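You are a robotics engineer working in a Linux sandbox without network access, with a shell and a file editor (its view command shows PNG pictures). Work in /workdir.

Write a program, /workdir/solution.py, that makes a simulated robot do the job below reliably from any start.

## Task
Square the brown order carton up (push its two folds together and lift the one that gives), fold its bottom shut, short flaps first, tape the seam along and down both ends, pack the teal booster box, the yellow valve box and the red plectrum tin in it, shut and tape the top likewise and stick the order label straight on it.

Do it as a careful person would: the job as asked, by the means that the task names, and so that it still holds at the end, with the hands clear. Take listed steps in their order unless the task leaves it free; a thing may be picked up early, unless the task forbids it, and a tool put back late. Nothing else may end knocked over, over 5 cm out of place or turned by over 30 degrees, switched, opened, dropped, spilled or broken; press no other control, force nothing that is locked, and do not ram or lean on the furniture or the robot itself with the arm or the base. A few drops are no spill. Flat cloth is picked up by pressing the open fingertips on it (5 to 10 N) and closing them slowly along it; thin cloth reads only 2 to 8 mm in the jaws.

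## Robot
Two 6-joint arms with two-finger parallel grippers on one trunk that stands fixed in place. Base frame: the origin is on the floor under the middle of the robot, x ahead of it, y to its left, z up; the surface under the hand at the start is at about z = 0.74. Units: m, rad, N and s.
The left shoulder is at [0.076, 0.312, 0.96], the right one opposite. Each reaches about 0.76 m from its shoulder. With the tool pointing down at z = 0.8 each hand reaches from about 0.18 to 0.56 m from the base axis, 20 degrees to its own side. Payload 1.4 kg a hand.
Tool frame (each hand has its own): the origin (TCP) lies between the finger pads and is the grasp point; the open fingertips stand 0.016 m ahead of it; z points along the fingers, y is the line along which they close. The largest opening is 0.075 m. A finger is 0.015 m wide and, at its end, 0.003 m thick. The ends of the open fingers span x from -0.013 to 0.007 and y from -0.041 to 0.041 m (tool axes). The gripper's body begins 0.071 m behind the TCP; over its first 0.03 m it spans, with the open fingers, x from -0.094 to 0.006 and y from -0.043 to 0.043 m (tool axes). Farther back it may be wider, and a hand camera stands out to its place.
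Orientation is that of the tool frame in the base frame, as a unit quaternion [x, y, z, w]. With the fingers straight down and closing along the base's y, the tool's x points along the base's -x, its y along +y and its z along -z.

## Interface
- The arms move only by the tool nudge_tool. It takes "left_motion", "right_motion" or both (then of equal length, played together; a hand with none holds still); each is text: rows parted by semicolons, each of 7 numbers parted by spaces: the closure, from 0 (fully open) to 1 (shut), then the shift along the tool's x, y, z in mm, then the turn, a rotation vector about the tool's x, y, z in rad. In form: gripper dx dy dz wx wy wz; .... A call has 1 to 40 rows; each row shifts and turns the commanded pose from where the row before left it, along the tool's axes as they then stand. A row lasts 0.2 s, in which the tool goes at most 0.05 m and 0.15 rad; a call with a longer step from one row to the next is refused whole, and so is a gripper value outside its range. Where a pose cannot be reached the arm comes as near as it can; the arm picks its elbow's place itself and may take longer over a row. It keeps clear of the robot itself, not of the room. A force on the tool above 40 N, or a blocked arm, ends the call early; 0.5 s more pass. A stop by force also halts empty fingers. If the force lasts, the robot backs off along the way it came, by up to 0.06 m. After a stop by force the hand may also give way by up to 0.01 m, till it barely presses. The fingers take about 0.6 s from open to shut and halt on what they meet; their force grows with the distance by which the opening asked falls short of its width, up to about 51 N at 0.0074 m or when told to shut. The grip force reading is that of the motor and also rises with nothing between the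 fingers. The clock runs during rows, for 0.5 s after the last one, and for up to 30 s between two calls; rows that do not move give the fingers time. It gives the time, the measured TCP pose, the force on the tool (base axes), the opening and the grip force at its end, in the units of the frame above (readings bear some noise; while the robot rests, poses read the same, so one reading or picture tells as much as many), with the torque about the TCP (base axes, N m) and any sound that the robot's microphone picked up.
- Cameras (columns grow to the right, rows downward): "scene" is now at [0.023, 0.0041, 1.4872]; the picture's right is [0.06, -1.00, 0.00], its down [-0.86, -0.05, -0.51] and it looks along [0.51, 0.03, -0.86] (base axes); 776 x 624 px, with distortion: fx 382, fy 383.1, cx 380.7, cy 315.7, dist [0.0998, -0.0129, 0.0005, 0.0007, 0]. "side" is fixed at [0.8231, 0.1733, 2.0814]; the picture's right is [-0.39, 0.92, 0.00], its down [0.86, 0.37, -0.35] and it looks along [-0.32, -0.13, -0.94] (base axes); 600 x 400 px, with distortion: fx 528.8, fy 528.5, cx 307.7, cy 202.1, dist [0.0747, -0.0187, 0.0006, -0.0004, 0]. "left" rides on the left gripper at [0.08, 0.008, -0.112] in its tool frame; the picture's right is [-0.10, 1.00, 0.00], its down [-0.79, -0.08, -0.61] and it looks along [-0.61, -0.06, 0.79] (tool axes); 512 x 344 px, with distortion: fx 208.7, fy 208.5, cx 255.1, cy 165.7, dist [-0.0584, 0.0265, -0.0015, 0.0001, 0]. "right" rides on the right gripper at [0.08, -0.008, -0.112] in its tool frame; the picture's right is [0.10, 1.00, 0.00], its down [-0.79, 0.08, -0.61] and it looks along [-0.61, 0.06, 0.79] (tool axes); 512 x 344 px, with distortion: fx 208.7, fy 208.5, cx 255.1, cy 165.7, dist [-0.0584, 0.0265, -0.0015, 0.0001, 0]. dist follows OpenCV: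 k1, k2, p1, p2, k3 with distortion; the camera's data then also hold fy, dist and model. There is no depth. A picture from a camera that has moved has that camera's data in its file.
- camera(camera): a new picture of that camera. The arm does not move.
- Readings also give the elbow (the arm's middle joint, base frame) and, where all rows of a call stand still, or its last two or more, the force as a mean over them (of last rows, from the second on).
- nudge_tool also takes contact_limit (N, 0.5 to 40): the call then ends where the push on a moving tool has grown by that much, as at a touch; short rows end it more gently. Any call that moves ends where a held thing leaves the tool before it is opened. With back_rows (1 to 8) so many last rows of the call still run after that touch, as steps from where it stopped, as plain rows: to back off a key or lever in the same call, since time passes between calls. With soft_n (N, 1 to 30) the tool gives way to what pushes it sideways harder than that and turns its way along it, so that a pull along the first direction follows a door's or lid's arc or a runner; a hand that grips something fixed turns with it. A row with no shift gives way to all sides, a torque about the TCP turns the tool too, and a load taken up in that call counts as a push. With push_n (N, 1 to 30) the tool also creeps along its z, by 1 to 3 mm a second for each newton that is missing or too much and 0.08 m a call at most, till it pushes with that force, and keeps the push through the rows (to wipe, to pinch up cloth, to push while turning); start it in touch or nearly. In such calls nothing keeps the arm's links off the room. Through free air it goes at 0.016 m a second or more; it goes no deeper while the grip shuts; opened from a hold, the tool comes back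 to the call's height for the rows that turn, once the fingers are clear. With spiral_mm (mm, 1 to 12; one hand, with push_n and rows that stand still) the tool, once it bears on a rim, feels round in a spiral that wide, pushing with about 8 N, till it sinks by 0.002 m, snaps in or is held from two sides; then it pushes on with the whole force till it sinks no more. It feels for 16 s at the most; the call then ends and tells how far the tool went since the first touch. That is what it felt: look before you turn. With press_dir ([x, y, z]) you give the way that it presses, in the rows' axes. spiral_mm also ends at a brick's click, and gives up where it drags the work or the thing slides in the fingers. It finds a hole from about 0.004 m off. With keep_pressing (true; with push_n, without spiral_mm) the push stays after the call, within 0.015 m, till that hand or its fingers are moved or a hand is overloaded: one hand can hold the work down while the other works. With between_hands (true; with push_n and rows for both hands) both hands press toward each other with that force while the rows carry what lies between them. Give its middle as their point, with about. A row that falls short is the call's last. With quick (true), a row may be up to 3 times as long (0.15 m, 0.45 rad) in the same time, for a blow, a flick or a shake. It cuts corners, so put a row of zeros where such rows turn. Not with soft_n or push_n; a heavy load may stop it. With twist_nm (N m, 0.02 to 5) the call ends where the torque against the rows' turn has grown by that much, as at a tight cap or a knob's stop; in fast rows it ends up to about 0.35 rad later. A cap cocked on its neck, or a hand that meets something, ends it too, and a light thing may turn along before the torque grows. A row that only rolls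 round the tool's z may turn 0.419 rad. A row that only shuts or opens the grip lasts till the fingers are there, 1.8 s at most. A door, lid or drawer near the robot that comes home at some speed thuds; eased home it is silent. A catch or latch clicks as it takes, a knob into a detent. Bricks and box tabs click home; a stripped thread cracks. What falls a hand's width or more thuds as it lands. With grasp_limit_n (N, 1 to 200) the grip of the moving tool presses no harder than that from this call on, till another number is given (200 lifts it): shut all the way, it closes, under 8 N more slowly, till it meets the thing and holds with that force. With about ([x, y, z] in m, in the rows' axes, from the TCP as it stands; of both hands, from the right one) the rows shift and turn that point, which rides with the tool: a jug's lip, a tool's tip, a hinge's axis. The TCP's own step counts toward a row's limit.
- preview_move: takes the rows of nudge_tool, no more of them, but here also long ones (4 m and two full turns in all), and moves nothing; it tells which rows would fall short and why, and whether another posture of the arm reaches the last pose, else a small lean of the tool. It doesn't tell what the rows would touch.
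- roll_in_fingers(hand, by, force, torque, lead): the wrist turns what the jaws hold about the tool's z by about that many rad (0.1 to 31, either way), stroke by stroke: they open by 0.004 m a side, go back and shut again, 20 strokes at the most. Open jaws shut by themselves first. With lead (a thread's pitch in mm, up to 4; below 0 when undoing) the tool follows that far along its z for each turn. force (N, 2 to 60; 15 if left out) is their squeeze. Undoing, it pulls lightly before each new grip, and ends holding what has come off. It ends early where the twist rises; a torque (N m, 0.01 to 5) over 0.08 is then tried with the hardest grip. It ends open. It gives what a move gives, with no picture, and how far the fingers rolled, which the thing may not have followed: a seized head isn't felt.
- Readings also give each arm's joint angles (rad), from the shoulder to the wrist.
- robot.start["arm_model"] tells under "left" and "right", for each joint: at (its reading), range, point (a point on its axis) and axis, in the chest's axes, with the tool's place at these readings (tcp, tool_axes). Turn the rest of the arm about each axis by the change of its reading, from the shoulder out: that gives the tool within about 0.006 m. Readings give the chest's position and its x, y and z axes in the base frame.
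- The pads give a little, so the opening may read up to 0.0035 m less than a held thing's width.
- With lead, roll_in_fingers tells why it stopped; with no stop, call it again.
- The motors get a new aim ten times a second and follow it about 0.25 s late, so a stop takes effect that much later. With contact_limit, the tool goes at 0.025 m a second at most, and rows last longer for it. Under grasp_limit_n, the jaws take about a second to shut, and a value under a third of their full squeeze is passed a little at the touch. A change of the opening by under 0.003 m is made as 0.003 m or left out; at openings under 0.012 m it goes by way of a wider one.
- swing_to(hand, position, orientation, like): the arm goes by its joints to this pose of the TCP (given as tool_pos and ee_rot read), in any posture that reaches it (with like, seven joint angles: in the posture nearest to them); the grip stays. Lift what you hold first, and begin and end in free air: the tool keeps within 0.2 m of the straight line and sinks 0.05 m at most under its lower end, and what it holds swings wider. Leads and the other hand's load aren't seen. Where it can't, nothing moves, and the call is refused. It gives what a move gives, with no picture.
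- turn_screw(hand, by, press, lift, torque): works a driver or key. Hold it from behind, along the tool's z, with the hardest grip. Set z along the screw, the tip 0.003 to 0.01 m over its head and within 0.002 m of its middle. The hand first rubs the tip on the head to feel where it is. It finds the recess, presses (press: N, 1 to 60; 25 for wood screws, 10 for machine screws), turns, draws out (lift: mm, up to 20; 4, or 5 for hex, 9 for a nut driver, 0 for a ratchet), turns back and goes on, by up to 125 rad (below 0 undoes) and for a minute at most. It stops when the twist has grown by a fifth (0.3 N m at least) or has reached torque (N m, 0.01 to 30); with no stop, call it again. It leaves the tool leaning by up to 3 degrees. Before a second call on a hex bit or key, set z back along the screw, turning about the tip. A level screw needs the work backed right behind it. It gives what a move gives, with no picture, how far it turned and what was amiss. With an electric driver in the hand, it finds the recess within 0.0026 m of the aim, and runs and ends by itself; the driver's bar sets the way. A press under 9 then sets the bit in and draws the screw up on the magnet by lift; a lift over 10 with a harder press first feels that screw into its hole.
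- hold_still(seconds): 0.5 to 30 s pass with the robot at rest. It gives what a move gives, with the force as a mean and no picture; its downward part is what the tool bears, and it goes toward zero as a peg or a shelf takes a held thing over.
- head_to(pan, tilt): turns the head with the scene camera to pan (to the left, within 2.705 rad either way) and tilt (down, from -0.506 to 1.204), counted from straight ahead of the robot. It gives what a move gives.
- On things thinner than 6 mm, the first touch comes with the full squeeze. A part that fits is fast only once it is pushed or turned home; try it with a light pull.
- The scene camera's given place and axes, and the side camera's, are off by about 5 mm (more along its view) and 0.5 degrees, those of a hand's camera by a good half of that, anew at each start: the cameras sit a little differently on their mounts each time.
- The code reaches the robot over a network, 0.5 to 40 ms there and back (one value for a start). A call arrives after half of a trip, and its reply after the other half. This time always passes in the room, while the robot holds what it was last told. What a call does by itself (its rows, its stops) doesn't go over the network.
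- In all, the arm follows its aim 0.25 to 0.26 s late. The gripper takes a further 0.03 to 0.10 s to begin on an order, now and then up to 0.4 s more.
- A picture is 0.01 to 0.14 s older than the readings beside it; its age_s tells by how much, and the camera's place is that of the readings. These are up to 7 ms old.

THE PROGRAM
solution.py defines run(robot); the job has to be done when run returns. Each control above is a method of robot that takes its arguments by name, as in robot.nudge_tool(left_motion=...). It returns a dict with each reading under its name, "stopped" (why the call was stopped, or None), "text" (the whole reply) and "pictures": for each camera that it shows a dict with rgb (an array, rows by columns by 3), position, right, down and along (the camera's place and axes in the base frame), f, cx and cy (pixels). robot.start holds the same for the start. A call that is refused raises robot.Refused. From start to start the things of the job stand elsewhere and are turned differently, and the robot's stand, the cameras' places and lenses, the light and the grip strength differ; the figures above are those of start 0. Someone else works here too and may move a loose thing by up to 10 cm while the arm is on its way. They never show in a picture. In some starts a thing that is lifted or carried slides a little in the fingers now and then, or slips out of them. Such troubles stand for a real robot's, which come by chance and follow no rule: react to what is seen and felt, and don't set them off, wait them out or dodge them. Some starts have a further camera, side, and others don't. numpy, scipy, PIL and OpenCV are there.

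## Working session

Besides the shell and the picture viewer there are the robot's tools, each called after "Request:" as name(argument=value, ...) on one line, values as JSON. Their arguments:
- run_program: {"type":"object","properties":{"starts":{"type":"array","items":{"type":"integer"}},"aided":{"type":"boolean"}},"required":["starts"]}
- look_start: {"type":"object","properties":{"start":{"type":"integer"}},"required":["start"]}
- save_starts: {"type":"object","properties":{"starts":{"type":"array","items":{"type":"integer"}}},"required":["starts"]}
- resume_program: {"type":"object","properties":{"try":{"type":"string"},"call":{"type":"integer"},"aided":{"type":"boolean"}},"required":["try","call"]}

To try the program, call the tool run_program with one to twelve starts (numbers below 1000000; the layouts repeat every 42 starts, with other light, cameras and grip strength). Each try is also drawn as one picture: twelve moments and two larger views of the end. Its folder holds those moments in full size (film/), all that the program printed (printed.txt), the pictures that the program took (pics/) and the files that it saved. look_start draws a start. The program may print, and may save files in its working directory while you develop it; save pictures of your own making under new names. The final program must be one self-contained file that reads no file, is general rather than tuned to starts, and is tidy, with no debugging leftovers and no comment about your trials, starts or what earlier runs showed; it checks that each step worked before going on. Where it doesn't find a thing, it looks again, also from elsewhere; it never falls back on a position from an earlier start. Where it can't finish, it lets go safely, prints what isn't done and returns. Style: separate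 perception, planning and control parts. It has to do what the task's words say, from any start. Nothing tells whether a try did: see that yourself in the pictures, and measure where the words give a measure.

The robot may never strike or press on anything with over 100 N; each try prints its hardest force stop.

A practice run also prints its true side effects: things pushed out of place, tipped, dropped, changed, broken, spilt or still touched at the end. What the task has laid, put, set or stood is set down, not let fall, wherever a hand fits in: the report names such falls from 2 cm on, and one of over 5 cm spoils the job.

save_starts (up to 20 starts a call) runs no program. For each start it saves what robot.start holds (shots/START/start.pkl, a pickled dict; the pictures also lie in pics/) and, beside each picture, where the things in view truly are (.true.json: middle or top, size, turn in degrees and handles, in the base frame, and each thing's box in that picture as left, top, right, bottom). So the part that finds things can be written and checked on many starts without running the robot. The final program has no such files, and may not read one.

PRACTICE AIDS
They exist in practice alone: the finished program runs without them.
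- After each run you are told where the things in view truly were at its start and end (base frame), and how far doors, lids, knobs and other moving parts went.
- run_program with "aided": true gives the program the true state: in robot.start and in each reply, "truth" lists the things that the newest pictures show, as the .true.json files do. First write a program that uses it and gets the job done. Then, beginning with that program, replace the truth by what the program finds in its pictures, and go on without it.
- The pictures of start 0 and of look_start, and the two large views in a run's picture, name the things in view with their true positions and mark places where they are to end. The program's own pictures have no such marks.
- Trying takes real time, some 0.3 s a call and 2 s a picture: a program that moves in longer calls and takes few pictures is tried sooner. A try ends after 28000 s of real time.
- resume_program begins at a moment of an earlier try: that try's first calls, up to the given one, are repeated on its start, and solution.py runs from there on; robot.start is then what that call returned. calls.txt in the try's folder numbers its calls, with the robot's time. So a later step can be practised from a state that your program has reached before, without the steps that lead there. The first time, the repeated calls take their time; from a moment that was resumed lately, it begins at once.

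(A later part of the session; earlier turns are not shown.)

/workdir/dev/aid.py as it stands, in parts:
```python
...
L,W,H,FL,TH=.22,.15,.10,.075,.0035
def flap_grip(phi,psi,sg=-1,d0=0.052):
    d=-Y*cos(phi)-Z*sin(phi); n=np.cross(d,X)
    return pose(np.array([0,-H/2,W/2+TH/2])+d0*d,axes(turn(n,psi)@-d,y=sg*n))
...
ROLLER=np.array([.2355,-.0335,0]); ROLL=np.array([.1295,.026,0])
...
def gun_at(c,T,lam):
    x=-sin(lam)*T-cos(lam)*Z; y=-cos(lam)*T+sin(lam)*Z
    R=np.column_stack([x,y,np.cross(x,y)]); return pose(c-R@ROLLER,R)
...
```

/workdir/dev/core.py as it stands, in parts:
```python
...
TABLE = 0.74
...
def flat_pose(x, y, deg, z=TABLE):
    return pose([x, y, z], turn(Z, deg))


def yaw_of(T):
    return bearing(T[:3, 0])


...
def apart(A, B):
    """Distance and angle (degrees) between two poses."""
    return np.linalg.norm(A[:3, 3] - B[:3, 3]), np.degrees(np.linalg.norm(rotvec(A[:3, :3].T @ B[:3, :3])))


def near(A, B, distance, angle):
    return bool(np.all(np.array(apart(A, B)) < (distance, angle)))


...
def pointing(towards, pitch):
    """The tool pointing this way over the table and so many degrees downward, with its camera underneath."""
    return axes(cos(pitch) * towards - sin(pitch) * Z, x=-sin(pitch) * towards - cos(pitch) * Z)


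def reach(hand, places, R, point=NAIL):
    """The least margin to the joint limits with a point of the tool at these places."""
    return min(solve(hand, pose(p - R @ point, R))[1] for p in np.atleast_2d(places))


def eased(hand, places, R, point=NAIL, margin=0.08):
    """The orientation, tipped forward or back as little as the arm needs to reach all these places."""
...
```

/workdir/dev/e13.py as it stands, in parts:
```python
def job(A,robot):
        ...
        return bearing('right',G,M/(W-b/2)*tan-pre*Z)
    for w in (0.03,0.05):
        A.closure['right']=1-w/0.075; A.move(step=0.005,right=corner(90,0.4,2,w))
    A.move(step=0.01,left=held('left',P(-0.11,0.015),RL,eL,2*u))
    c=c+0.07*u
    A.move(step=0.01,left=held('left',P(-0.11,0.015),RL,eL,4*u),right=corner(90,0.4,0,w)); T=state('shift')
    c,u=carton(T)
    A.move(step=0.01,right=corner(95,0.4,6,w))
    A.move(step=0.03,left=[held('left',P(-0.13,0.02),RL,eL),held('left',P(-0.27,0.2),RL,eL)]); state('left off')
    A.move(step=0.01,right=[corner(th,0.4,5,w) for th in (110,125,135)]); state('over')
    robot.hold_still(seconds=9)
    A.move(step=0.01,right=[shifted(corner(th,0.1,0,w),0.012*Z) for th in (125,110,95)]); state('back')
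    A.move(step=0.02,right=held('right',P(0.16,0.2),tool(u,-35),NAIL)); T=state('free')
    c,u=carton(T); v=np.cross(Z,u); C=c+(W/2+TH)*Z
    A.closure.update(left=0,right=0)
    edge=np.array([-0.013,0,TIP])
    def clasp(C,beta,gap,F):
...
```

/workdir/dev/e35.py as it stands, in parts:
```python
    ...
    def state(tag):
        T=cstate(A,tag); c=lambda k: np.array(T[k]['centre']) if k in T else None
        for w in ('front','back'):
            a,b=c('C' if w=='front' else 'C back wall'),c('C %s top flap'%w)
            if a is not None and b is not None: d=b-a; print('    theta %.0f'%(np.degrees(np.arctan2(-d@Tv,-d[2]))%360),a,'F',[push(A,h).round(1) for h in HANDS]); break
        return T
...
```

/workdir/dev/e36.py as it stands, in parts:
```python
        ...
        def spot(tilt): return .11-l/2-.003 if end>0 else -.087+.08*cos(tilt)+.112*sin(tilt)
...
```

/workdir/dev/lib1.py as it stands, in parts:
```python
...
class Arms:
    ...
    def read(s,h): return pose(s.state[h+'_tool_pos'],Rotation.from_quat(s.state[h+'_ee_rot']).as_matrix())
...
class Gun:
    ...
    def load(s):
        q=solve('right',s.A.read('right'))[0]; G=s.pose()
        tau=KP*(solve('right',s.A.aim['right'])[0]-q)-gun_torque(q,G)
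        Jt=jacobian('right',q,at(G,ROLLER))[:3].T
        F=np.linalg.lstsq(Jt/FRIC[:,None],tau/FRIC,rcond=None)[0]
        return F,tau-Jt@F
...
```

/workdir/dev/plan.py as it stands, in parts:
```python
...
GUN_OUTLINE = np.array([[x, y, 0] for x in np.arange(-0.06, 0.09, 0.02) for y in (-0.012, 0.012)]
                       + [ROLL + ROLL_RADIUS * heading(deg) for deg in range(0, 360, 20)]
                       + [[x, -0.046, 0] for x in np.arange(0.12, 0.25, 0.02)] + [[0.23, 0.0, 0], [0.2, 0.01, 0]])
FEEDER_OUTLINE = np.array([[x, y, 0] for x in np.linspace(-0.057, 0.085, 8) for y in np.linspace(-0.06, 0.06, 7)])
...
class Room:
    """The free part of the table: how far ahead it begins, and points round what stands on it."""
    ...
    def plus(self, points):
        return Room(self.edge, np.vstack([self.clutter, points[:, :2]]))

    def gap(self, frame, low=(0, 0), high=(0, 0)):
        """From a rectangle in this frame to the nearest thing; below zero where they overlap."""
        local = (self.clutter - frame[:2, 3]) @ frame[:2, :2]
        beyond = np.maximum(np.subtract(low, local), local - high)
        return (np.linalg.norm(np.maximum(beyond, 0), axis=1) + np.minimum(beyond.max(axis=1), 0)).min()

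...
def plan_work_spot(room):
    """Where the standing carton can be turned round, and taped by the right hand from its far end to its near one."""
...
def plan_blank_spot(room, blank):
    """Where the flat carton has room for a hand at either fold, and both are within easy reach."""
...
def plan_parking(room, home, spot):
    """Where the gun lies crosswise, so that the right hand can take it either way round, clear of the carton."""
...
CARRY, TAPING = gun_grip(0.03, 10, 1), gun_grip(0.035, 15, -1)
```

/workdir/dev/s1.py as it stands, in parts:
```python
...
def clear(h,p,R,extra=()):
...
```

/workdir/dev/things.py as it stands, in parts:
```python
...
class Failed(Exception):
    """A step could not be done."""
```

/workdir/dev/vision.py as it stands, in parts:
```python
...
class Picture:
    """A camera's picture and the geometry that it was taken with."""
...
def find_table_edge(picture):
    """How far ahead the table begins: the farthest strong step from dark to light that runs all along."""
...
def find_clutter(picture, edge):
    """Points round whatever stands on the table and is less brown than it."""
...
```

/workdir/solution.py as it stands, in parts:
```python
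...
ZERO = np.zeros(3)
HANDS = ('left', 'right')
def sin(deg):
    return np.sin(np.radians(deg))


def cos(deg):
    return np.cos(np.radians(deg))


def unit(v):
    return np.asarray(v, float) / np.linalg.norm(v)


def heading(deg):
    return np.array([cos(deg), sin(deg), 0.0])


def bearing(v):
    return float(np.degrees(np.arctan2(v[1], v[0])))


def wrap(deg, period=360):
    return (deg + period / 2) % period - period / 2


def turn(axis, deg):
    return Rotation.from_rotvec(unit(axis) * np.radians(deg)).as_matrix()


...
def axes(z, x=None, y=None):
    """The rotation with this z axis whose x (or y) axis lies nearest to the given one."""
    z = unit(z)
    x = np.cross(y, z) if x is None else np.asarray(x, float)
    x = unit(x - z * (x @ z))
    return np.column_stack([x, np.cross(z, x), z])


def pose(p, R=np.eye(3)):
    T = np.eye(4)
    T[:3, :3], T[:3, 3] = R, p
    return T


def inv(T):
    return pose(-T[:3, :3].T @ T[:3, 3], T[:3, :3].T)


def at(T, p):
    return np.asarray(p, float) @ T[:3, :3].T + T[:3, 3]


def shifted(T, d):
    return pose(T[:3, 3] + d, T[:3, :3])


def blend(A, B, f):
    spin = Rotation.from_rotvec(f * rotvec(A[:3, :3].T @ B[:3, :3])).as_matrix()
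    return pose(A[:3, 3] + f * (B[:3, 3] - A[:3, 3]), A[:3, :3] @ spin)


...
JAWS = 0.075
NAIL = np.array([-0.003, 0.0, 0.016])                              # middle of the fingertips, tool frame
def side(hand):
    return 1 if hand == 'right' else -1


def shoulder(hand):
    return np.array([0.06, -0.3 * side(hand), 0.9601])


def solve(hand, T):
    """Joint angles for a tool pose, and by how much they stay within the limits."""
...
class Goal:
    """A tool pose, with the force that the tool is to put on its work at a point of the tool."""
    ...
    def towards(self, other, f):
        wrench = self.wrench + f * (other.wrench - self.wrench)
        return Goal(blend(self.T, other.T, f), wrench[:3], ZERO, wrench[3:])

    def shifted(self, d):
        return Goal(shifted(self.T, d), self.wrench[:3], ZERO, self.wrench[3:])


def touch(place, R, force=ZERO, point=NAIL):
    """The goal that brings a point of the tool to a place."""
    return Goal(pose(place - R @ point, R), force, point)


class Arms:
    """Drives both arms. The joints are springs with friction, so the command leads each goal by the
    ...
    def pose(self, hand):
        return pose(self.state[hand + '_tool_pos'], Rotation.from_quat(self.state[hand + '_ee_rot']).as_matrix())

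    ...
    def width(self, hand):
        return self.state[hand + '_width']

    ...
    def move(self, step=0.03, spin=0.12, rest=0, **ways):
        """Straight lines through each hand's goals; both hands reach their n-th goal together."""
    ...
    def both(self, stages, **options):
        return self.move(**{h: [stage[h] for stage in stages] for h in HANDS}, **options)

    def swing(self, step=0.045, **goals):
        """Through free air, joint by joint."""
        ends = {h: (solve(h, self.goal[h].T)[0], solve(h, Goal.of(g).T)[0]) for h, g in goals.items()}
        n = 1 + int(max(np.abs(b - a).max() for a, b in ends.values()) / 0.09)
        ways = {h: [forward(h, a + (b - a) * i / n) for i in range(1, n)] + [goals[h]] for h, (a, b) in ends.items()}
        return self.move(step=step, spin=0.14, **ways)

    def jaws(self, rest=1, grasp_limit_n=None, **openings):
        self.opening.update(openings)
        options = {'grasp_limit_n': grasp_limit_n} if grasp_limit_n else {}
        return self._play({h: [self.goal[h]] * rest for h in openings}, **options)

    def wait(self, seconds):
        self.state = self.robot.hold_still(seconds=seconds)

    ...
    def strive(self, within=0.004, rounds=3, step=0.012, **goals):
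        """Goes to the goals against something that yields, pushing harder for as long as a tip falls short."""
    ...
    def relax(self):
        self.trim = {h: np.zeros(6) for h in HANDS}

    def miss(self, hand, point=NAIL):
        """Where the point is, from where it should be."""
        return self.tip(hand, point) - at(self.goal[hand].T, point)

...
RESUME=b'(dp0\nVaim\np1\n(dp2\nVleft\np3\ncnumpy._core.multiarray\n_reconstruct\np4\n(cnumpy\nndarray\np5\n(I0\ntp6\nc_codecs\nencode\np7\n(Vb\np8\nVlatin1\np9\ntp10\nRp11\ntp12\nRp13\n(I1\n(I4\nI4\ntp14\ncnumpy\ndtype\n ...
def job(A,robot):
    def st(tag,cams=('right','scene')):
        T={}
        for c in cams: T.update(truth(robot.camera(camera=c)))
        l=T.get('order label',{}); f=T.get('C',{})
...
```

```bash
cd /workdir; cat > dev/moves.py <<'EOF'


# ======================================================================================
# Planning: how the hands are held
# ======================================================================================
def resting(hand):
    """Drawn back to the side, out of the head camera's view of the table."""
    out = heading(-40 * side(hand))
    return pose(shoulder(hand) + 0.22 * out + 0.06 * Z, pointing(out, 70))


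def leaning(towards, lean):
    """The tool pointing down with its tip swung this way, along which the jaws close."""
    return axes(sin(lean) * towards - cos(lean) * Z, x=np.cross(towards, Z))


def swivelled(hand, places, R, margin=0.1):
    """The orientation, turned about the vertical as little as the arm needs to reach all these places."""
    options = [turn(Z, deg) @ R for deg in sorted(range(-50, 51, 2), key=abs)]
    return max(options, key=lambda option: min(margin, reach(hand, places, option)))


def direction(C, local):
    return C[:3, :3] @ np.asarray(local, float)


class Drag:
    """Slides the carton over the table under two fingertips."""

    def __init__(self, start, end, spots):
        self.start, self.end, self.spots = start, end, spots
        line = unit(direction(blend(start, end, 0.5), (spots['right'] - spots['left']) * (1, 1, 0)))
        self.R = {h: eased(h, [at(start, p), at(end, p) + 0.04 * Z, at(start, p) + 0.04 * Z], leaning(line, -20 * side(h)))
                  for h, p in spots.items()}

    def goals(self, done, press=0.0, pull=0.0, up=0.0):
        before, now, after = (blend(self.start, self.end, done + d) for d in (-0.01, 0, 0.01))
        ways = {h: at(after, p) - at(before, p) for h, p in self.spots.items()}
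        longest = max(map(np.linalg.norm, ways.values()))
        return {h: touch(at(now, p) + up * Z, self.R[h], pull * ways[h] / longest - press * Z) for h, p in self.spots.items()}


class Squaring:
    """Raises the flat carton to a tube: the left tip stands against the left fold, the right hand takes the other."""
    OPENING = 0.05
    STOP = NAIL - 0.003 * Y
    OUTER = NAIL - OPENING / 2 * Y
    PAD = OUTER - 0.003 * Z
    PUSHES = ((2, 10), (12, 16), (14, 22), (25, 20), (35, 15), (50, 12), (65, 10), (80, 8))     # degrees, N

    def __init__(self, C):
        self.C, self.along = C, C[:3, 0]
        self.left = eased('left', self.left_fold(), leaning(self.along, 30))
        self.right = eased('right', [self.corner(angle) + 0.03 * Z for angle in (0, 45, 90)], leaning(self.along, -30))

    def left_fold(self):
        return at(self.C, (-LENGTH / 2, 0, 0))

    def corner(self, angle):
        return at(self.C, (LENGTH / 2 + WIDTH * cos(angle), 0, BOARD + WIDTH * sin(angle)))

    def stop(self, push=0.0, press=0.0, back=0.0, up=0.0):
        return touch(self.left_fold() - back * self.along + up * Z, self.left, push * self.along - press * Z, self.STOP)

    def beside(self, back, up, press=0.0):
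        return touch(self.corner(2) + back * self.along + up * Z, self.right, -press * Z, self.PAD)

    def push(self, angle, force, rise):
        line = unit(self.corner(angle) - self.left_fold() - BOARD * Z)
        return {'left': self.stop(force * line @ self.along, 4),
                'right': touch(self.corner(angle) + rise * Z, self.right, -force * line, self.PAD)}

    def straddle(self, angle, press=0.0, torque=0.4):
        """The right hand astride the upper right corner, one tip on the top and one on the wall."""
        up, over = cos(angle) * self.along + sin(angle) * Z, cos(angle) * Z - sin(angle) * self.along
        pitch = max(55, angle / 2)
        below = self.OPENING * cos(pitch) / sin(angle)
        place = self.corner(angle) - below * up - BOARD * over
        R = eased('right', place, leaning(self.along, pitch - 90), self.OUTER, margin=0.15)
        return Goal(pose(place - R @ self.OUTER, R), torque / (WIDTH - below / 2) * over - press * Z)


def standing_up(tube, end, done, lift):
    """The right hand's pose while it tips the tube onto its far end, holding the upper flap at the near end."""
    floor = blend(tube, end, done)
    R = floor[:3, :3] @ turn(X, -90 * done)
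    middle = floor[:3, 3] + (np.abs(R[2]) @ (END, HEIGHT / 2 + FLAP, FLANK) + lift) * Z
    bent = turn(X, 15 * done - 25)
    grip = pose((0, -HEIGHT / 2, FLANK - BOARD / 2) - 0.052 * bent[:, 1], bent @ axes(cos(58) * Y - sin(58) * X, y=-Z))
    return pose(middle, R) @ grip


ENDS = {'left': -X, 'right': X}
FLANKS = {'left': Y, 'right': -Y}


def on_flap(C, level, out, angle, along, off=0.0):
    """A place on the outer face of the flap on this side, folded in by this angle, and that face's normal."""
    hinge = at(C, out * (END - BOARD / 2, FLANK - BOARD / 2, 0) + level * Z)
    out = direction(C, out)
    normal = sin(angle) * Z + cos(angle) * out
    return hinge + along * (cos(angle) * Z - sin(angle) * out) + (BOARD / 2 + off) * normal, normal


def press_short_flaps(C, level, angle, force=0.0, off=0.0):
    pitch, along = np.interp(angle, (0, 25, 100, 140), (50, 55, 62, 72)), np.interp(angle, (75, 125), (0.055, 0.045))
    goals = {}
    for hand, out in ENDS.items():
        place, normal = on_flap(C, level, out, angle, along, off)
        goals[hand] = touch(place, eased(hand, place, pointing(-direction(C, out), pitch)), -force * normal)
    return goals


class LongFlaps:
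    """Each hand folds the long flap on its side."""

    def __init__(self, C, level):
        self.C, self.level, self.towards = C, level, {}
        for hand, out in FLANKS.items():
            places = [on_flap(C, level, out, angle, 0.05, off)[0] for angle, off in ((0, 0.04), (90, 0))]
            self.towards[hand] = unit(swivelled(hand, places, pointing(-direction(C, out), 15), 0.15)[:, 2] * (1, 1, 0))

    def press(self, hand, angle, force=0.0, along=None, off=0.0):
        place, _ = on_flap(self.C, self.level, FLANKS[hand], angle, along or 0.056 - 0.008 * angle / 90, off + 0.003)
        normal = on_flap(self.C, self.level, FLANKS[hand], max(0, angle - 8), 0)[1]
        return touch(place, pointing(self.towards[hand], 15 + angle / 3), -force * normal)

    def hold(self, hand, press, against=0.0):
        """Keeps a folded flap down, and the carton in place against the other hand's push."""
        place, _ = on_flap(self.C, self.level, FLANKS[hand], 90, 0.04, 0.003)
        return touch(place, pointing(self.towards[hand], 52), -against * direction(self.C, FLANKS[hand]) - press * Z)


def flap_pinch(C, level):
    """The left hand's grip on the long flap nearest to the right hand."""
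    return pose(on_flap(C, level, -Y, 0, 0.052, -BOARD / 2)[0], pointing(C[:3, 0], 45 if level == BOTTOM_UP else 60))


class Lane:
    """The tape's way over the carton: s runs along the seam towards the robot, z up from the carton's top."""

    def __init__(self, C, level, grip):
        self.travel, self.across, self.grip = -C[:3, 0], -C[:3, 1], grip
        self.top, self.roller = at(C, (level + BOARD / 2) * Z), at(inv(grip), ROLLER)
        self.error = np.array([0.0, 0.005, -0.007])

    def place(self, s, z, aside=0.0):
        return self.top + s * self.travel + aside * self.across + z * Z

    def gun(self, s, z, lean, forward=0.0, up=0.0, aside=0.0):
        """The roller at this place, the gun standing on it and leaning towards the robot."""
        R = axes(-self.across, x=-sin(lean) * self.travel - cos(lean) * Z)
        place = self.place(s - self.error[0], z - self.error[2], aside - self.error[1])
        return Goal(pose(place - R @ ROLLER, R) @ self.grip, forward * self.travel + up * Z, self.roller)

    def over_both_flaps(self, z, press=0.0):
        return touch(self.place(0.05, z), pointing(-self.travel, 60), -press * Z)

    def beside_the_tape(self, z, press=0.0):
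        R = swivelled('left', self.place(0, 0, -0.062), pointing(turn(Z, 40) @ self.across, 48))
        return touch(self.place(0, z, -0.062), R, -press * Z)


class Flip:
    """Turns the carton end over end: it is lifted between two fingertips near its lower far end, and swings round."""
    RISE = ((-0.025, 0.082), (-0.005, 0.13), (0.01, 0.16), (0.005, 0.19))      # towards the robot, up
    SINK = ((0.005, 0.172), (0.02, 0.155), (0.04, 0.13), (0.06, 0.105))

    def __init__(self, C):
        self.C, self.R = C, {}
        for hand, out in FLANKS.items():
            inward = -direction(C, out)
            places = [self.place(hand, s, z, gap) for s, z in self.RISE + self.SINK for gap in (0, 0.02)]
            options = [axes(cos(pitch) * turn(Z, -side(hand) * swivel) @ inward - sin(pitch) * Z, x=-C[:3, 0] - 0.4 * Z)
                       for swivel in range(-15, 31, 3) for pitch in range(9, 25, 3)]
            self.R[hand] = min(options, key=lambda R: np.degrees(np.arccos(R[:, 2] @ inward)) + 150 * max(0, 0.2 - reach(hand, places, R)))

    def place(self, hand, s, z, gap):
        return at(self.C, (FLANK + 0.001 + gap) * FLANKS[hand] + (-s, 0, z))

    def clasp(self, s, z, force=0.0, gap=0.0):
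        return {h: touch(self.place(h, s, z, gap), self.R[h], force * (0.1 * Z - direction(self.C, out))) for h, out in FLANKS.items()}
EOF
cat > dev/eyes_true.py <<'EOF'


class Eyes:
    def __init__(self, robot, arms):
        self.robot, self.arms, self.seen = robot, arms, {}

    def _look(self, cam='scene'):
        self.reply = self.robot.camera(camera=cam)
        self.T = truth(self.reply); self.seen.update(self.T)
        LOG.append(dict(t=self.arms.state['t'], tag=TAG[0], truth=self.T, shot=self.reply['pictures'][cam], state={k:v for k,v in self.arms.state.items() if k not in('pictures','text','truth')}))
        c = self.T.get('C', {})
        print('   look', self.arms.state['t'], c.get('centre'), c.get('yaw'), c.get('tilt'), ' '.join('%s%s=%.0f' % (k.split()[1][0], k.split()[2][0], v['now']) for k, v in sorted(self.T.items()) if k.startswith('C ') and 'now' in v and abs(v['now']) > 2.5 and k not in ('C back wall', 'C right wall')))
        return self.T

    def survey(self):
        self._look(); picture = Picture(self.reply['pictures']['scene'])
        edge = find_table_edge(picture)
        return Room(edge, find_clutter(picture, edge))

    def blank(self):
        c = self._look()['C']; return flat_pose(*c['centre'][:2], c['yaw'])

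    def tube(self, expected):
        T = self._look(); c = T['C']
        return flat_pose(*c['centre'][:2], c['yaw']), T['C left wall']['now'] if 'C left wall' in T else 180 - T['C back wall']['now']

    def carton(self, expected, level):
        T = self._look(); c = T['C']; yaw = yaw_of(expected) + wrap(c['yaw'] - yaw_of(expected), 180)
        middle = np.array(c['centre']) + .0768 * heading(yaw + 90)
        if 'C back wall' in T: middle = (np.array(c['centre']) + T['C back wall']['centre']) / 2
        end = 'bottom' if level == BOTTOM_UP else 'top'
        a = lambda w: T.get('C %s %s flap' % (w, end), {}).get('now', 90)
        ok = abs(c['tilt'] - 90) < 8 and abs(c['centre'][2] - TABLE - level + .0515) < .012
        if not ok: raise Failed('carton not standing')
        return flat_pose(*middle[:2], yaw), dict(ends=(a('left'), a('right')), flanks=(a('back'), a('front')))

    def gun(self, expected=None):
        g = self._look().get('red tape gun') or self._look('right')['red tape gun']
        return flat_pose(*g['handles'][0][:2], g['yaw'], GUN_LEVEL)

    def label(self):
        l = self._look().get('order label') or self.seen['order label']
        return flat_pose(*l['centre'][:2], l['yaw'] + 90, LABEL_LEVEL)

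    def item(self, name):
        t = self._look().get(name) or self._look('left')[name]
        return flat_pose(*t['centre'][:2], t['yaw'], t['centre'][2])
EOF
cat > dev/steps.py <<'EOF'


# ======================================================================================
# Control
# ======================================================================================
def expect(condition, trouble):
    if not condition:
        raise Failed(trouble)


class Job:
    def __init__(self, robot):
        self.robot, self.arms = robot, Arms(robot)
        self.eyes = Eyes(robot, self.arms)
        self.room = self.spot = self.gun_home = self.gun = self.carton = self.flaps = None
        self.level = BOTTOM_UP

    def steps(self):
        shut = [self.fold_short_flaps, self.fold_long_flaps, self.tape]
        return [self.survey, self.straighten_blank, self.square_up, self.stand_up, *shut, self.turn_over, self.pack, *shut,
                self.put_gun_back, self.stick_label]

    def withdraw(self, *hands):
        self.arms.relax()
        self.arms.swing(**{h: resting(h) for h in hands or HANDS})

    def look_at_carton(self, expected=None):
        self.carton, self.flaps = self.eyes.carton(self.carton if expected is None else expected, self.level)

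    def survey(self):
        self.robot.head_to(pan=0.0, tilt=1.04)
        self.withdraw()
        self.gun_home = self.gun = self.eyes.gun()
        self.room = self.eyes.survey().plus(at(self.eyes.label(), FEEDER_OUTLINE))
        self.spot = plan_work_spot(self.crowded_room())

    def crowded_room(self):
        return self.room.plus(at(self.gun, GUN_OUTLINE))

    # ---------------------------------------------------------------- setting the carton up
    def drag(self, start, end, spots, pull):
        arms, drag = self.arms, Drag(start, end, spots)
        arms.opening.update(left=0, right=0)
        arms.swing(**drag.goals(0, up=0.07))
        arms.both([drag.goals(0, up=0.012)], step=0.02)
        arms.both([drag.goals(0, press=2), drag.goals(0, press=5)], step=0.008)
        arms.both([drag.goals(done, 5, pull) for done in np.linspace(0, 1, 7)], step=0.01, rest=1)
        arms.both([drag.goals(1, press=3), drag.goals(1, up=0.01), drag.goals(1, up=0.07)], step=0.02)
        self.withdraw()

    def straighten_blank(self):
        for _ in range(3):
            self.carton = self.eyes.blank()
            target = plan_blank_spot(self.crowded_room(), self.carton)
            if near(self.carton, target, 0.008, 3):
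                return
            self.drag(self.carton, target, {'left': np.array([-0.05, 0, 0.0105]), 'right': np.array([0.19, 0, 0.0135])}, 1.8)
        self.carton = self.eyes.blank()

    def square_up(self):
        arms, plan = self.arms, Squaring(self.carton)
        arms.opening.update(left=0, right=plan.OPENING)
        arms.swing(left=plan.stop(back=0.012, up=0.09), right=plan.beside(0.018, 0.09))
        arms.move(left=plan.stop(back=0.012, up=0.015), right=plan.beside(0.018, 0.015), step=0.02)
        arms.move(left=plan.stop(press=1, back=0.012), right=plan.beside(0.018, -0.003, press=2.5), step=0.008, rest=1)
        rise = arms.miss('right', plan.PAD)[2]
        say('rise', rise)
        arms.move(left=plan.stop(3, 4), right=[plan.beside(0.018, rise + 0.002), plan.beside(0, rise)], step=0.008)
        for angle, force in plan.PUSHES:
            arms.both([plan.push(angle, force, rise)], step=0.008)
            peek(angle)
        arms.move(left=plan.stop(3, 4), right=plan.straddle(90, press=2), step=0.008)
        peek('straddle')
        shift = plan_shift(self.crowded_room(), self.carton, self.spot)
        if shift:
            arms.move(left=plan.stop(2, up=0.015), step=0.01)
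            plan = Squaring(self.carton @ pose(shift * X))
            arms.move(left=plan.stop(4, up=0.015), right=plan.straddle(90), step=0.01)
        arms.move(right=plan.straddle(95, press=6), step=0.01)
        arms.move(left=[plan.stop(back=0.02, up=0.025), plan.stop(back=0.14, up=0.2)])
        peek('left off')
        arms.move(right=[plan.straddle(angle, press=5) for angle in (110, 125, 135)], step=0.01)
        peek('over')
        arms.wait(9)
        arms.move(right=[plan.straddle(angle, torque=0.1).shifted(0.012 * Z) for angle in (125, 110, 95)], step=0.01)
        arms.shift(right=0.05 * (Z + plan.along), step=0.02)
        self.withdraw()
        self.carton, angle = self.eyes.tube(plan.C)
        expect(80 < angle < 102, 'the carton did not stay square')

    def stand_up(self):
        arms, tube = self.arms, self.carton
        end = flat_pose(max(self.spot[0, 3] - 0.02, self.room.edge + FLANK + 0.01), self.spot[1, 3], -90)
        before = shifted(standing_up(tube, end, 0, 0), -0.012 * Z)
        arms.opening['right'] = JAWS
        arms.swing(right=shifted(before, 0.06 * Z - 0.07 * tube[:3, 1]))
        arms.move(right=[shifted(before, -0.06 * tube[:3, 1]), before], step=0.015)
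        arms.opening['right'] = 0
        arms.move(right=standing_up(tube, end, 0, 0), step=0.004, rest=2)
        say('width', arms.width('right'))
        arms.move(right=[standing_up(tube, end, done, 0.015) for done in np.linspace(0.1, 1, 10)], step=0.025, spin=0.1)
        arms.move(right=standing_up(tube, end, 1, -0.004), step=0.008)
        arms.jaws(right=0.04)
        arms.shift(right=0.06 * Z - 0.05 * Y, step=0.015)
        self.withdraw('right')
        self.look_at_carton(end)

    def turn_carton(self, target):
        """By the flap, with the left hand."""
        arms, lift = self.arms, 0.003 * Z * (self.level == BOTTOM_UP)
        for _ in range(3):
            if near(self.carton, target, 0.012, 5):
                return
            way = [flap_pinch(blend(self.carton, target, done), self.level) for done in np.linspace(0, 1, 8)]
            arms.opening['left'] = 0.05
            arms.swing(left=shifted(way[0], 0.08 * Z))
            arms.move(left=way[0], step=0.015)
            arms.jaws(left=0, rest=2)
            say('width', arms.width('left'))
            arms.move(left=[shifted(T, lift) for T in way] + way[-1:], step=0.02, spin=0.08, rest=1)
            arms.jaws(left=0.05)
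            arms.shift(left=0.08 * Z)
            self.withdraw('left')
            self.look_at_carton(target)

    # ---------------------------------------------------------------- shutting an end
    def fold_short_flaps(self):
        arms = self.arms
        self.turn_carton(flat_pose(max(self.spot[0, 3] - 0.02, self.room.edge + FLANK + 0.01), self.spot[1, 3], -90))
        deepest = 140 if self.level == BOTTOM_UP else 120

        def press(angle, force=0.0, off=0.0):
            return press_short_flaps(self.carton, self.level, angle, force, off)

        arms.opening.update(left=0.04, right=0.04)
        arms.swing(**{h: goal.shifted(0.07 * Z) for h, goal in press(0, off=0.03).items()})
        arms.both([press(0, off=0.03)])
        arms.both([press(0, 3), press(25, 3)], step=0.008)
        arms.both([press(50, 3), press(75, 3), press(100, 5), press(deepest, 6)], step=0.01)
        peek('deep')
        arms.wait(8)
        arms.both([press(90, off=0.005), press(70, off=0.05)], step=0.015)
        arms.shift(**{h: 0.07 * Z + 0.06 * direction(self.carton, out) for h, out in ENDS.items()})
        self.withdraw()
        self.look_at_carton()
        expect(min(self.flaps['ends']) > 60, 'a short flap did not stay folded')

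    def fold_long_flaps(self):
        arms = self.arms
        self.turn_carton(self.spot)
        plan = LongFlaps(self.carton, self.level)
        pushes = [(angle, min(6.5, angle / 4)) for angle in (10, 20, 30, 42, 55, 70, 85)]
        arms.opening.update(left=0, right=0.04)
        arms.swing(left=plan.press('left', 0, along=0.1, off=0.05), right=plan.press('right', 0, along=0.1, off=0.05))
        backstop = plan.press('left', 0, along=0.018).T
        arms.move(left=[plan.press('left', 0, along=0.018, off=0.02), backstop],
                  right=[plan.press('right', 0, off=0.02), plan.press('right', 0, off=0.003)], step=0.015)
        for angle, force in pushes:
            arms.strive(0.005, 2, right=plan.press('right', angle, force), left=Goal(backstop, -force * cos(angle) * self.carton[:3, 1]))
        peek('first')
        arms.relax()
        arms.move(left=[plan.press('left', 0, along=0.02, off=0.01), plan.press('left', 0, off=0.005)], right=plan.hold('right', 16), step=0.015)
        for angle, force in pushes:
            arms.move(right=plan.hold('right', 16, 0.8 * force * cos(angle)))
            arms.strive(0.005, 2, left=plan.press('left', angle, force))
            if angle == 42: peek('42')
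        arms.relax()
        arms.move(**{h: plan.hold(h, 11) for h in HANDS})
        peek('second')
        arms.wait(10)
        arms.both([{h: plan.press(h, angle, along=0.05, off=off) for h in HANDS} for angle, off in ((70, 0.005), (40, 0.04))], step=0.015)
        arms.shift(**{h: 0.06 * Z + 0.04 * direction(self.carton, out) for h, out in FLANKS.items()})
        self.withdraw()
        self.look_at_carton()
        expect(min(self.flaps['flanks']) > 40, 'a long flap did not stay folded')

    # ---------------------------------------------------------------- the tape gun
    def take_gun(self, grip):
        arms = self.arms
        arms.opening['right'] = 0.06
        arms.swing(right=shifted(self.gun @ grip, 0.12 * Z))
        arms.move(right=self.gun @ grip, step=0.02, rest=1)
        arms.jaws(right=0, rest=2)
        say('width', arms.width('right'))
        arms.load['right'] = (GUN_WEIGHT, at(inv(grip), GUN_BALANCE))

    def lay_gun(self, target, grip):
        arms = self.arms
        arms.move(right=shifted(target @ grip, 0.025 * Z), step=0.02, spin=0.08)
        arms.move(right=target @ grip, step=0.008)
        arms.load['right'] = (0.0, ZERO)
        arms.move(right=target @ grip, rest=1)
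        arms.jaws(right=0.06)
        arms.shift(right=0.1 * Z)
        self.withdraw('right')
        self.gun = self.eyes.gun(target)

    def move_gun(self, target):
        self.take_gun(CARRY)
        self.arms.move(right=shifted(self.gun @ CARRY, 0.025 * Z), step=0.015)
        self.lay_gun(target, CARRY)

    def put_gun_back(self):
        self.move_gun(self.gun_home)
        expect(near(self.gun, self.gun_home, 0.03, 15), 'the tape gun is not back in its place')

    def tape(self):
        arms, parking = self.arms, plan_parking(self.room, self.gun_home, self.spot)
        if not near(self.gun, parking, 0.04, 10):
            self.move_gun(parking)
        self.take_gun(TAPING)
        lane, wall, top = Lane(self.carton, self.level, TAPING), END + ROLLER_RADIUS, ROLLER_RADIUS
        arms.move(right=shifted(self.gun @ TAPING, (self.level + 0.03) * Z), step=0.02)
        arms.opening['left'] = 0.065
        arms.swing(left=lane.over_both_flaps(0.08), right=lane.gun(-0.16, 0.01, 20, aside=0.12), step=0.025)
        arms.move(left=[lane.over_both_flaps(0.035, 4), lane.over_both_flaps(0.015, 10), lane.over_both_flaps(0, 16)], step=0.008)
        arms.move(right=lane.gun(-0.155, -TAIL, 3), step=0.015, rest=1)
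        gpeek('ready', lane)
        arms.sounds.clear()
        arms.move(right=[lane.gun(-wall, -TAIL, 2, 2), lane.gun(-wall, -TAIL, 2, 6)], step=0.008, rest=1)
        arms.move(right=[lane.gun(-wall, -0.045, 2, 6, 2), lane.gun(-wall, -0.025, 2, 6, 2)], step=0.008)
        gpeek('wall', lane)
        arms.move(right=[lane.gun(-wall, -0.008, 2, 2, 2), lane.gun(-wall, 0.004, 3, 1, 2), lane.gun(-wall + 0.004, top + 0.003, 4, 0.8, 1)], step=0.006)
        gpeek('rim', lane)
        arms.move(right=[lane.gun(-END + 0.008, top + 0.002, 7, 1, -4), lane.gun(-0.08, top, 10, 1, -6), lane.gun(-0.025, top, 10, 1, -6)], step=0.008)
        gpeek('top', lane)
        expect('rip' in arms.sounds, 'the tape did not take')
        arms.move(left=[lane.over_both_flaps(0, 8), lane.over_both_flaps(0.025)], step=0.01)
        arms.opening['left'] = 0
        arms.move(left=[lane.over_both_flaps(0.03).shifted(-0.1 * lane.across), lane.beside_the_tape(0.03)])
        arms.move(left=[lane.beside_the_tape(0.005), lane.beside_the_tape(0, 18)], step=0.01)
        arms.move(right=[lane.gun(0.04, top, 20, 1, -6), lane.gun(0.09, top, 32, 1, -6), lane.gun(0.108, top, 45, 1, -4)], step=0.008, spin=0.05)
        gpeek('top end', lane)
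        arms.move(right=[lane.gun(END + top * sin(a), top * cos(a), 46 + a / 15, -4 * sin(a), -3 * cos(a) - sin(a)) for a in (0, 30, 60, 90)]
                  + [lane.gun(wall, -TAIL, 52, -4.5, -1)], step=0.008)
        gpeek('down', lane)
        for lean in (42, 32, 22):
            if 'snap' not in arms.sounds:
                arms.move(right=lane.gun(wall, -TAIL, lean, -4), step=0.008, spin=0.05, rest=1)
        gpeek('cut', lane)
        expect('snap' in arms.sounds, 'the tape was not cut')
        arms.move(right=[lane.gun(wall + 0.025, -TAIL, 30), lane.gun(wall + 0.025, 0.05, 25)], step=0.012)
        arms.move(left=[lane.beside_the_tape(0), lane.beside_the_tape(0.04), lane.beside_the_tape(0.07).shifted(-0.08 * lane.across)], step=0.02)
        arms.move(right=lane.gun(-0.05, 0.06, 25, aside=0.1), step=0.025)
        arms.swing(left=resting('left'), right=shifted(parking @ TAPING, self.level * Z), step=0.025)
        self.lay_gun(parking, TAPING)
        self.look_at_carton()
        expect(min(self.flaps['flanks']) > 82, 'the tape does not hold the flaps')

    # ---------------------------------------------------------------- turning over and packing
    def turn_over(self):
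        arms, plan = self.arms, Flip(self.carton)
        arms.opening.update(left=0, right=0)
        arms.swing(**plan.clasp(plan.RISE[0][0], 0.2, gap=0.05))
        arms.both([plan.clasp(*plan.RISE[0], gap=0.02)], step=0.02, rest=1)
        for s, z in plan.RISE:
            arms.both([plan.clasp(s, z, 4.5)], step=0.008, rest=1)
            peek('rise')
        arms.wait(1.5)
        for s, z in plan.SINK:
            arms.both([plan.clasp(s, z, 4.5)], step=0.008, rest=1)
            peek('sink')
        arms.both([plan.clasp(*plan.SINK[-1], gap=0.025)], step=0.012)
        arms.both([plan.clasp(plan.SINK[-1][0], 0.2, gap=0.06)])
        self.withdraw()
        self.level = UPRIGHT
        self.look_at_carton()

    def pack(self):
        pass

    def stick_label(self):
        pass
EOF
cat >> dev/plan.py <<'EOF'


def plan_shift(room, C, spot):
    """How far the tube is to be slid to the right, so that it can lean over to the left and is then near the work spot."""
    for shift in np.arange(0, 0.1, 0.01):
        moved = C @ pose(shift * X)
        if room.gap(moved, (-0.165, -0.125), (-0.11, 0.125)) > 0 and moved[1, 3] < spot[1, 3] + 0.09:
            break
    return shift
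EOF
cat > dev/hooks.py <<'EOF'

import pickle, time, traceback
np.set_printoptions(precision=3, suppress=True, linewidth=200)
LOG=[]; TAG=['']; JOB=[None]
def _logged(f):
    def g(s,*a,**k):
        if f.__name__=='_play':
            for h,p in a[0].items():
                m=min(p,key=lambda g:solve(h,g.T)[1]); q,v=solve(h,m.T)
                if v<0: print('  ! reach',h,round(v,3),q,'t',s.state['t'])
        r=f(s,*a,**k)
        extra=s.state['stopped'] or s.state['text'].split('t: ')[0]
        if extra: print('  !',s.state['t'],extra[:200])
        LOG.append(dict(t=s.state['t'],step=TAG[0],goal={h:(g.T,g.wrench) for h,g in s.goal.items()},aim=dict(s.aim),state={k:v for k,v in s.state.items() if k not in('pictures','truth')}))
        return r
    return g
Arms._play=_logged(Arms._play); Arms.wait=_logged(Arms.wait)
_sw=Arms._swing_by_robot
def _sw2(s,h,T): print('  ! swing_to',h,s.state['t'],apart(s.pose(h),T)); _sw(s,h,T)
Arms._swing_by_robot=_sw2
def truth(rep): return {t['name'].replace('brown order carton','C'):t for t in rep.get('truth',[])}
def say(*a): print('  ',*[round(float(v),4) if isinstance(v,float) else v for v in a])
def flapstr(T): return ' '.join('%s%s=%.0f'%(k.split()[1][0],k.split()[2][0],v['now']) for k,v in sorted(T.items()) if k.startswith('C ') and 'now' in v and abs(v['now'])>2.5 and k not in('C back wall','C right wall'))
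def peek(tag,cam='scene'):
    A=JOB[0].arms; T={}
    if any(p in TAG[0] for p in PEEK): T=truth(A.robot.camera(camera=cam))
    c=T.get('C',{})
    print('  ',tag,A.state['t'],*([c.get('centre'),c.get('yaw'),c.get('tilt'),flapstr(T)] if T else []),'miss',*[(A.miss(h)*1000).round().astype(int) for h in HANDS],'F',*[A.force(h).round().astype(int) for h in HANDS]); return T
def gpeek(tag,lane):
    A=JOB[0].arms; F=np.array([lane.travel,lane.across,Z]); G=A.pose('right')@inv(lane.grip); T={}
    if any(p in TAG[0] for p in PEEK): T=truth(A.robot.camera(camera='scene'))
    g=T.get('red tape gun'); c=T.get('C',{})
    print('  ',tag,A.state['t'],'roller',(F@(at(G,ROLLER)-lane.top)*1000).round(),'lam %.0f'%np.degrees(np.arctan2(-G[:3,0]@lane.travel,-G[2,0])),'F',(F@A.force('right',lane.roller)).round(1),'L',(F@A.force('left')).round(),*([ 'gunerr',None if not g else (F@(np.array(g['centre'])-at(G,[.094,.017,0]))*1000).round(),c.get('centre'),c.get('yaw'),flapstr(T)] if T else []),sorted(set(A.sounds)))
def freeze(o):
    if isinstance(o,Goal): return ('#Goal',o.T,o.wrench)
    if isinstance(o,dict): return {k:freeze(v) for k,v in o.items()}
    if isinstance(o,Room): return ('#Room',o.edge,o.clutter.astype(np.float16))
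    return o
def thaw(o):
    if isinstance(o,dict): return {k:thaw(v) for k,v in o.items()}
    if isinstance(o,tuple) and len(o) and isinstance(o[0],str) and o[0]=='#Goal': return Goal(o[1],o[2][:3],ZERO,o[2][3:])
    if isinstance(o,tuple) and len(o) and isinstance(o[0],str) and o[0]=='#Room': return Room(o[1],o[2].astype(float))
    return o
SKIP=('robot','state','arms','eyes','reply','T','picture')
def snapshot(job): return pickle.dumps([freeze({k:v for k,v in o.__dict__.items() if k not in SKIP}) for o in (job,job.arms,job.eyes)])
def run(robot):
    job=Job(robot); JOB[0]=job; first=0
    if RESUME:
        first=RESUME[0]
        for o,d in zip((job,job.arms,job.eyes),pickle.loads(RESUME[1])): o.__dict__.update(thaw(d))
    t0=time.time()
    try:
        for i,step in list(enumerate(job.steps()))[first:LAST+1]:
            TAG[0]='%d:%s'%(i,step.__name__); print(TAG[0],job.arms.state['t'],'real %.0f'%(time.time()-t0))
            LOG.append(dict(t=job.arms.state['t'],index=i,snap=snapshot(job)))
            step()
        LOG.append(dict(t=job.arms.state['t'],index=i+1,snap=snapshot(job)))
        print('END',job.arms.state['t'],'real %.0f'%(time.time()-t0))
    except Failed as e: print('FAILED',TAG[0],e)
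    except Exception: print(traceback.format_exc()[-900:])
    finally: pickle.dump(LOG,open('log.pkl','wb'))
EOF
cat > dev/mk3.py <<'EOF'
"""mk3.py [true] [last=N] [peek=a,b] [from=RUN[_startS]:INDEX] : dev build of solution.py"""
import sys,pickle,glob
o=dict(a.split('=') if '=' in a else (a,1) for a in sys.argv[1:]); extra='RESUME=None\n'
if 'from' in o:
    run,i=o['from'].split(':'); d=glob.glob('/workdir/runs/%s*'%run); assert len(d)==1,d; d=d[0]
    l=[l for l in pickle.load(open(d+'/log.pkl','rb')) if l.get('index')==int(i)][0]
    calls=[c.split() for c in open(d+'/calls.txt') if c[0].isdigit()]
    c=min([c for c in calls if c[3]!='camera'],key=lambda c:abs(float(c[1])-l['t']))
    extra='RESUME=(%d,%r)\n'%(int(i),l['snap']); print('resume',d.split('/')[-1],'call',c[0],c[1],l['t'])
extra+='LAST=%s; PEEK=%r\n'%(o.get('last',99),[p for p in o.get('peek','').split(',') if p])
parts=['core','things','vision']+(['eyes_true'] if 'true' in o else ['eyes'])+['plan','moves','steps','hooks']
open('/workdir/solution.py','w').write(''.join(open('/workdir/dev/%s.py'%f).read() for f in parts)+extra)
EOF
python3 dev/mk3.py true last=3 peek=square && python3 -c "
exec(open('solution.py').read())
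exec(open('dev/aid.py').read().split('L,W,H,FL,TH')[1].join(['L,W,H,FL,TH','']).split('def standing')[0])
tube=flat_pose(.465,-.022,-88); end=flat_pose(.41,0,-90)
def B(s,lift):
    R=turn(Z,-88-2*s)@turn(X,-90*s); return pose([.465+(.41-.465)*s,-.022+.022*s,.74+np.abs(R[2])@[.114,.125,.0785]+lift],R)
for s in (0,.5,1): print(apart(B(s,0)@flap_grip(-25+15*s,58),standing_up(tube,end,s,0)))
C=flat_pose(.43,0,-30); print(apart(pose([.43,0,.866],turn(Z,150)@turn(X,-90))@flap_grip(-2,45),flap_pinch(C,BOTTOM_UP)))
exec(open('dev/aid.py').read().split('def gun_at')[1].split('def sync')[0].join(['def gun_at','']))
ln=Lane(C,BOTTOM_UP,TAPING); print(apart(ln.gun(0,0,20).T,gun_at(np.array([.43,0,.919+.007])-.005*heading(240),heading(150),20)@TAPING))
print(bearing(ln.beside_the_tape(0).T[:3,2]), [bearing(v) for v in LongFlaps(C,BOTTOM_UP).towards.values()])
"
```

```text
(np.float64(0.0), np.float64(1.1017704051858943e-14))
(np.float64(1.734723475976807e-18), np.float64(1.0548706503622821e-14))
(np.float64(1.917261679910004e-19), np.float64(3.1614810025379743e-15))
(np.float64(0.002374750190178161), np.float64(1.9999999999999873))
(np.float64(0.0669149073465592), np.float64(179.99999999999997))
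-80.0 [-96.00000000000001, 60.00000000000001]
```

```bash
cd /workdir; sed -i 's/R = axes(-self.across, x=-sin(lean)/R = axes(self.across, x=-sin(lean)/' dev/moves.py; python3 dev/mk3.py true last=6 peek=square
```

```text
(no output)
```

Request:
run_program(starts=[33], aided=true)

```text
start 33: the program ran to its end; ended at 291 s after 155 calls; force stops 0; side effects: mo carton back bottom is still touched; mo gun is still touched; picture: runs/063_start33/film.png
truly, at the start (base frame, m): brown order carton middle [0.425, -0.006, 0.742], turned -67.0 degrees; teal booster box middle [0.346, 0.263, 0.765], turned -91.0 degrees; brown order carton inside top [0.384, -0.023, 0.818], turned -67.0 degrees; yellow valve box middle [0.429, 0.262, 0.764], turned -91.0 degrees; red plectrum tin middle [0.511, 0.261, 0.755], turned -91.0 degrees; order label middle [0.712, -0.219, 0.815], turned -103.0 degrees; cress seedling middle [0.25, -0.72, 0.913], turned 80.0 degrees; order tray middle [0.428, 0.262, 0.746], turned -91.0 degrees; brown order carton left bottom flap middle [0.334, -0.007, 0.748], turned to 0.0 degrees (shut 90.0, open 0.0); brown order carton left wall middle [0.412, 0.027, 0.748], turned to 2.0 degrees (shut 90.0, open 0.0); red tape gun middle [0.496, -0.372, 0.769], turned 0.0 degrees; brown order carton front bottom flap middle [0.344, -0.041, 0.742], turned to 0.0 degrees (shut 90.0, open 0.0); brown order carton left top flap middle [0.49, 0.06, 0.748], turned to 0.0 degrees (shut 90.0, open 0.0); brown order carton right bottom flap middle [0.42, -0.209, 0.744], turned to -0.0 degrees (shut 90.0, open 0.0); brown order carton back bottom flap middle [0.402, -0.179, 0.751], turned to 0.0 degrees (shut 90.0, open 0.0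); brown order carton front top flap middle [0.507, 0.029, 0.742], turned to 0.0 degrees (shut 90.0, open 0.0)
truly, at the end (base frame, m): brown order carton middle [0.43, -0.026, 0.866], turned -36.0 degrees; teal booster box middle [0.346, 0.263, 0.765], turned -91.0 degrees; brown order carton inside top [0.476, 0.036, 0.911], turned -36.0 degrees; yellow valve box middle [0.429, 0.262, 0.764], turned -91.0 degrees; red plectrum tin middle [0.511, 0.261, 0.755], turned -91.0 degrees; order label middle [0.712, -0.219, 0.815], turned -103.0 degrees; brown order carton left bottom flap middle [0.418, 0.077, 0.908], turned to 97.2 degrees (shut 90.0, open 0.0); brown order carton left wall middle [0.388, 0.1, 0.866], turned to 87.4 degrees (shut 90.0, open 0.0); brown order carton back bottom flap middle [0.504, 0.064, 0.916], turned to 90.5 degrees (shut 90.0, open 0.0); red tape gun middle [0.505, 0.014, 1.075], turned -3.0 degrees; brown order carton front bottom flap middle [0.431, -0.025, 0.955], turned to 1.3 degrees (shut 90.0, open 0.0); brown order carton back wall middle [0.526, 0.094, 0.866], turned to 92.6 degrees (shut 90.0, open 0.0); brown order carton right bottom flap middle [0.539, -0.008, 0.908], turned to 96.7 degrees (shut 90.0, open 0.0); brown order carton left top flap middle [0.388, 0.1, 0.781], turned to 1.0 degrees (shut 90.0, open 0.0); brown order carton back top flap middle [0.523, 0.09, 0.777], turned to 8.1 degrees (shut 90.0, open 0.0); brown order carton front top flap middle [0.429, -0.028, 0.778], turned to -3.4 degrees (shut 90.0, open 0.0)
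truly, parts that move: brown order carton left bottom flap turns from 90 (shut) to 0 (open) degrees: 0 at the start, 0 to 161.9 on the way, 97.2 at the end; brown order carton left wall turns from 90 (shut) to 0 (open) degrees: 2 at the start, 2 to 135 on the way, 87.4 at the end; brown order carton front bottom flap turns from 90 (shut) to 0 (open) degrees: 0 at the start, 0 to 9.6 on the way, 1.3 at the end; brown order carton left top flap turns from 90 (shut) to 0 (open) degrees: 0 at the start, 0 to 4.4 on the way, 1 at the end; brown order carton right bottom flap turns from 90 (shut) to 0 (open) degrees: -0 at the start, -0 to 160.5 on the way, 96.7 at the end; brown order carton back bottom flap turns from 90 (shut) to 0 (open) degrees: 0 at the start, -19.4 to 90.6 on the way, 90.5 at the end; brown order carton front top flap turns from 90 (shut) to 0 (open) degrees: 0 at the start, -3.4 to 6.1 on the way, -3.4 at the end; kitchen scale tare button slides from 0 (shut) to 2 (open) mm: -0 at the start, -0 to -0 on the way, -0 at the end
 [-2 -4 -1] [-1 17 10] F [ -1 -14  -4] [ 1 12 -3]
   50 38.1 [0.436, 0.04, 0.742] -91.0 0 lw=56 miss [-2 -3 -1] [-1 20 11] F [ -1 -11  -4] [ 0  8 -3]
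   65 39.7 [0.436, 0.04, 0.743] -91.0 0 lw=72 miss [-2 -2 -1] [-1 23 10] F [-1 -9 -4] [ 0  4 -3]
   80 41.2 [0.435, 0.039, 0.743] -91.0 1 lw=86 miss [-2 -2 -1] [-2 19  5] F [ 0 -7 -4] [ 0  2 -3]
   straddle 42.6 [0.435, 0.039, 0.743] -91.0 1 lw=93 miss [-1  0 -2] [-1 16 25] F [-1 -3 -5] [ 1  3 -7]
   left off 48.3 [0.436, 0.016, 0.742] -91.0 0 lw=100 miss [4 0 1] [ 1 20 23] F [-1  0  0] [ 1  0 -9]
   over 51.1 [0.436, 0.006, 0.742] -92.0 0 lw=135 miss [-2  0  2] [ 5 15 17] F [ 0  0 -1] [  0   1 -10]
   look 67.9 [0.435, -0.006, 0.742] -92.0 0 lw=92
3:stand_up 67.9 real 87
   width 0.0028
   look 92.8 [0.321, -0.022, 0.866] -90.0 90 lw=87
4:fold_short_flaps 92.8 real 112
   width 0.0025
   look 114.8 [0.326, -0.021, 0.866] -92.0 90 lw=88
   deep 128.3 miss [-4  2  0] [-2 -5 -2] F [ 1  4 -4] [ 0 -4 -4]
  ! reach left -0.041 [ 0.351  0.427  0.955  1.577  1.062 -1.207] t 139.2
  ! reach right -0.018 [ 0.235  0.307  1.123  1.554  1.055 -1.259] t 139.2
  ! reach left -0.025 [ 0.314  0.397  0.994  1.561  1.08  -1.163] t 140.5
  ! reach right -0.003 [ 0.202  0.282  1.155  1.539  1.073 -1.213] t 140.5
   look 146.9 [0.327, -0.019, 0.866] -92.0 90 lb=98 lw=88 rb=97
5:fold_long_flaps 146.9 real 164
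   width 0.0026
   look 168.1 [0.397, -0.083, 0.866] -33.0 90 lb=98 lw=87
  ! reach left -0.177 [ 0.093  0.971  0.565  1.713  0.263 -1.682] t 168.1
  ! swing_to left 174.5 (np.float64(0.027365035327387686), np.float64(11.282372750977286))
   first 195.0 miss [8 6 2] [-10  -9 -10] F [ -7 -10  -1] [ 6  9 -2]
   42 210.0 miss [ 0  1 -5] [-59 -46 -67] F [-4 -5 -5] [ 2  3 -2]
   second 219.0 miss [ -6  -1 -12] [-46 -38 -62] F [ 1  1 -9] [0 1 3]
  ! reach left -0.272 [ 0.17   1.002  0.244  1.808  0.497 -1.471] t 232.1
  ! reach left -0.239 [ 0.124  0.931  0.334  1.775  0.553 -1.394] t 233.4
   look 238.6 [0.425, -0.033, 0.866] -36.0 90 lb=97 lw=87
6:tape 238.6 real 269
   width 0.0218
   look 257.9 [0.425, -0.033, 0.866] -36.0 90 lb=97 lw=87
   width 0.0218
   ready 281.7 roller [-153.   -1.  -50.] lam 3 F [ 0.2 -0.3 -0.5] L [ -2.   0. -19.] []
   wall 285.2 roller [-138.   -9.  -18.] lam 3 F [6.7 1.1 2.3] L [ -2.   0. -19.] []
   rim 287.5 roller [-112.   -8.   18.] lam 2 F [-0.1  1.2  1.2] L [ -2.   0. -19.] []
   top 291.3 roller [-14.  -1.  12.] lam 8 F [ 0.4 -0.1 -5.5] L [ -2.   1. -19.] []
FAILED 6:tape the tape did not take
```

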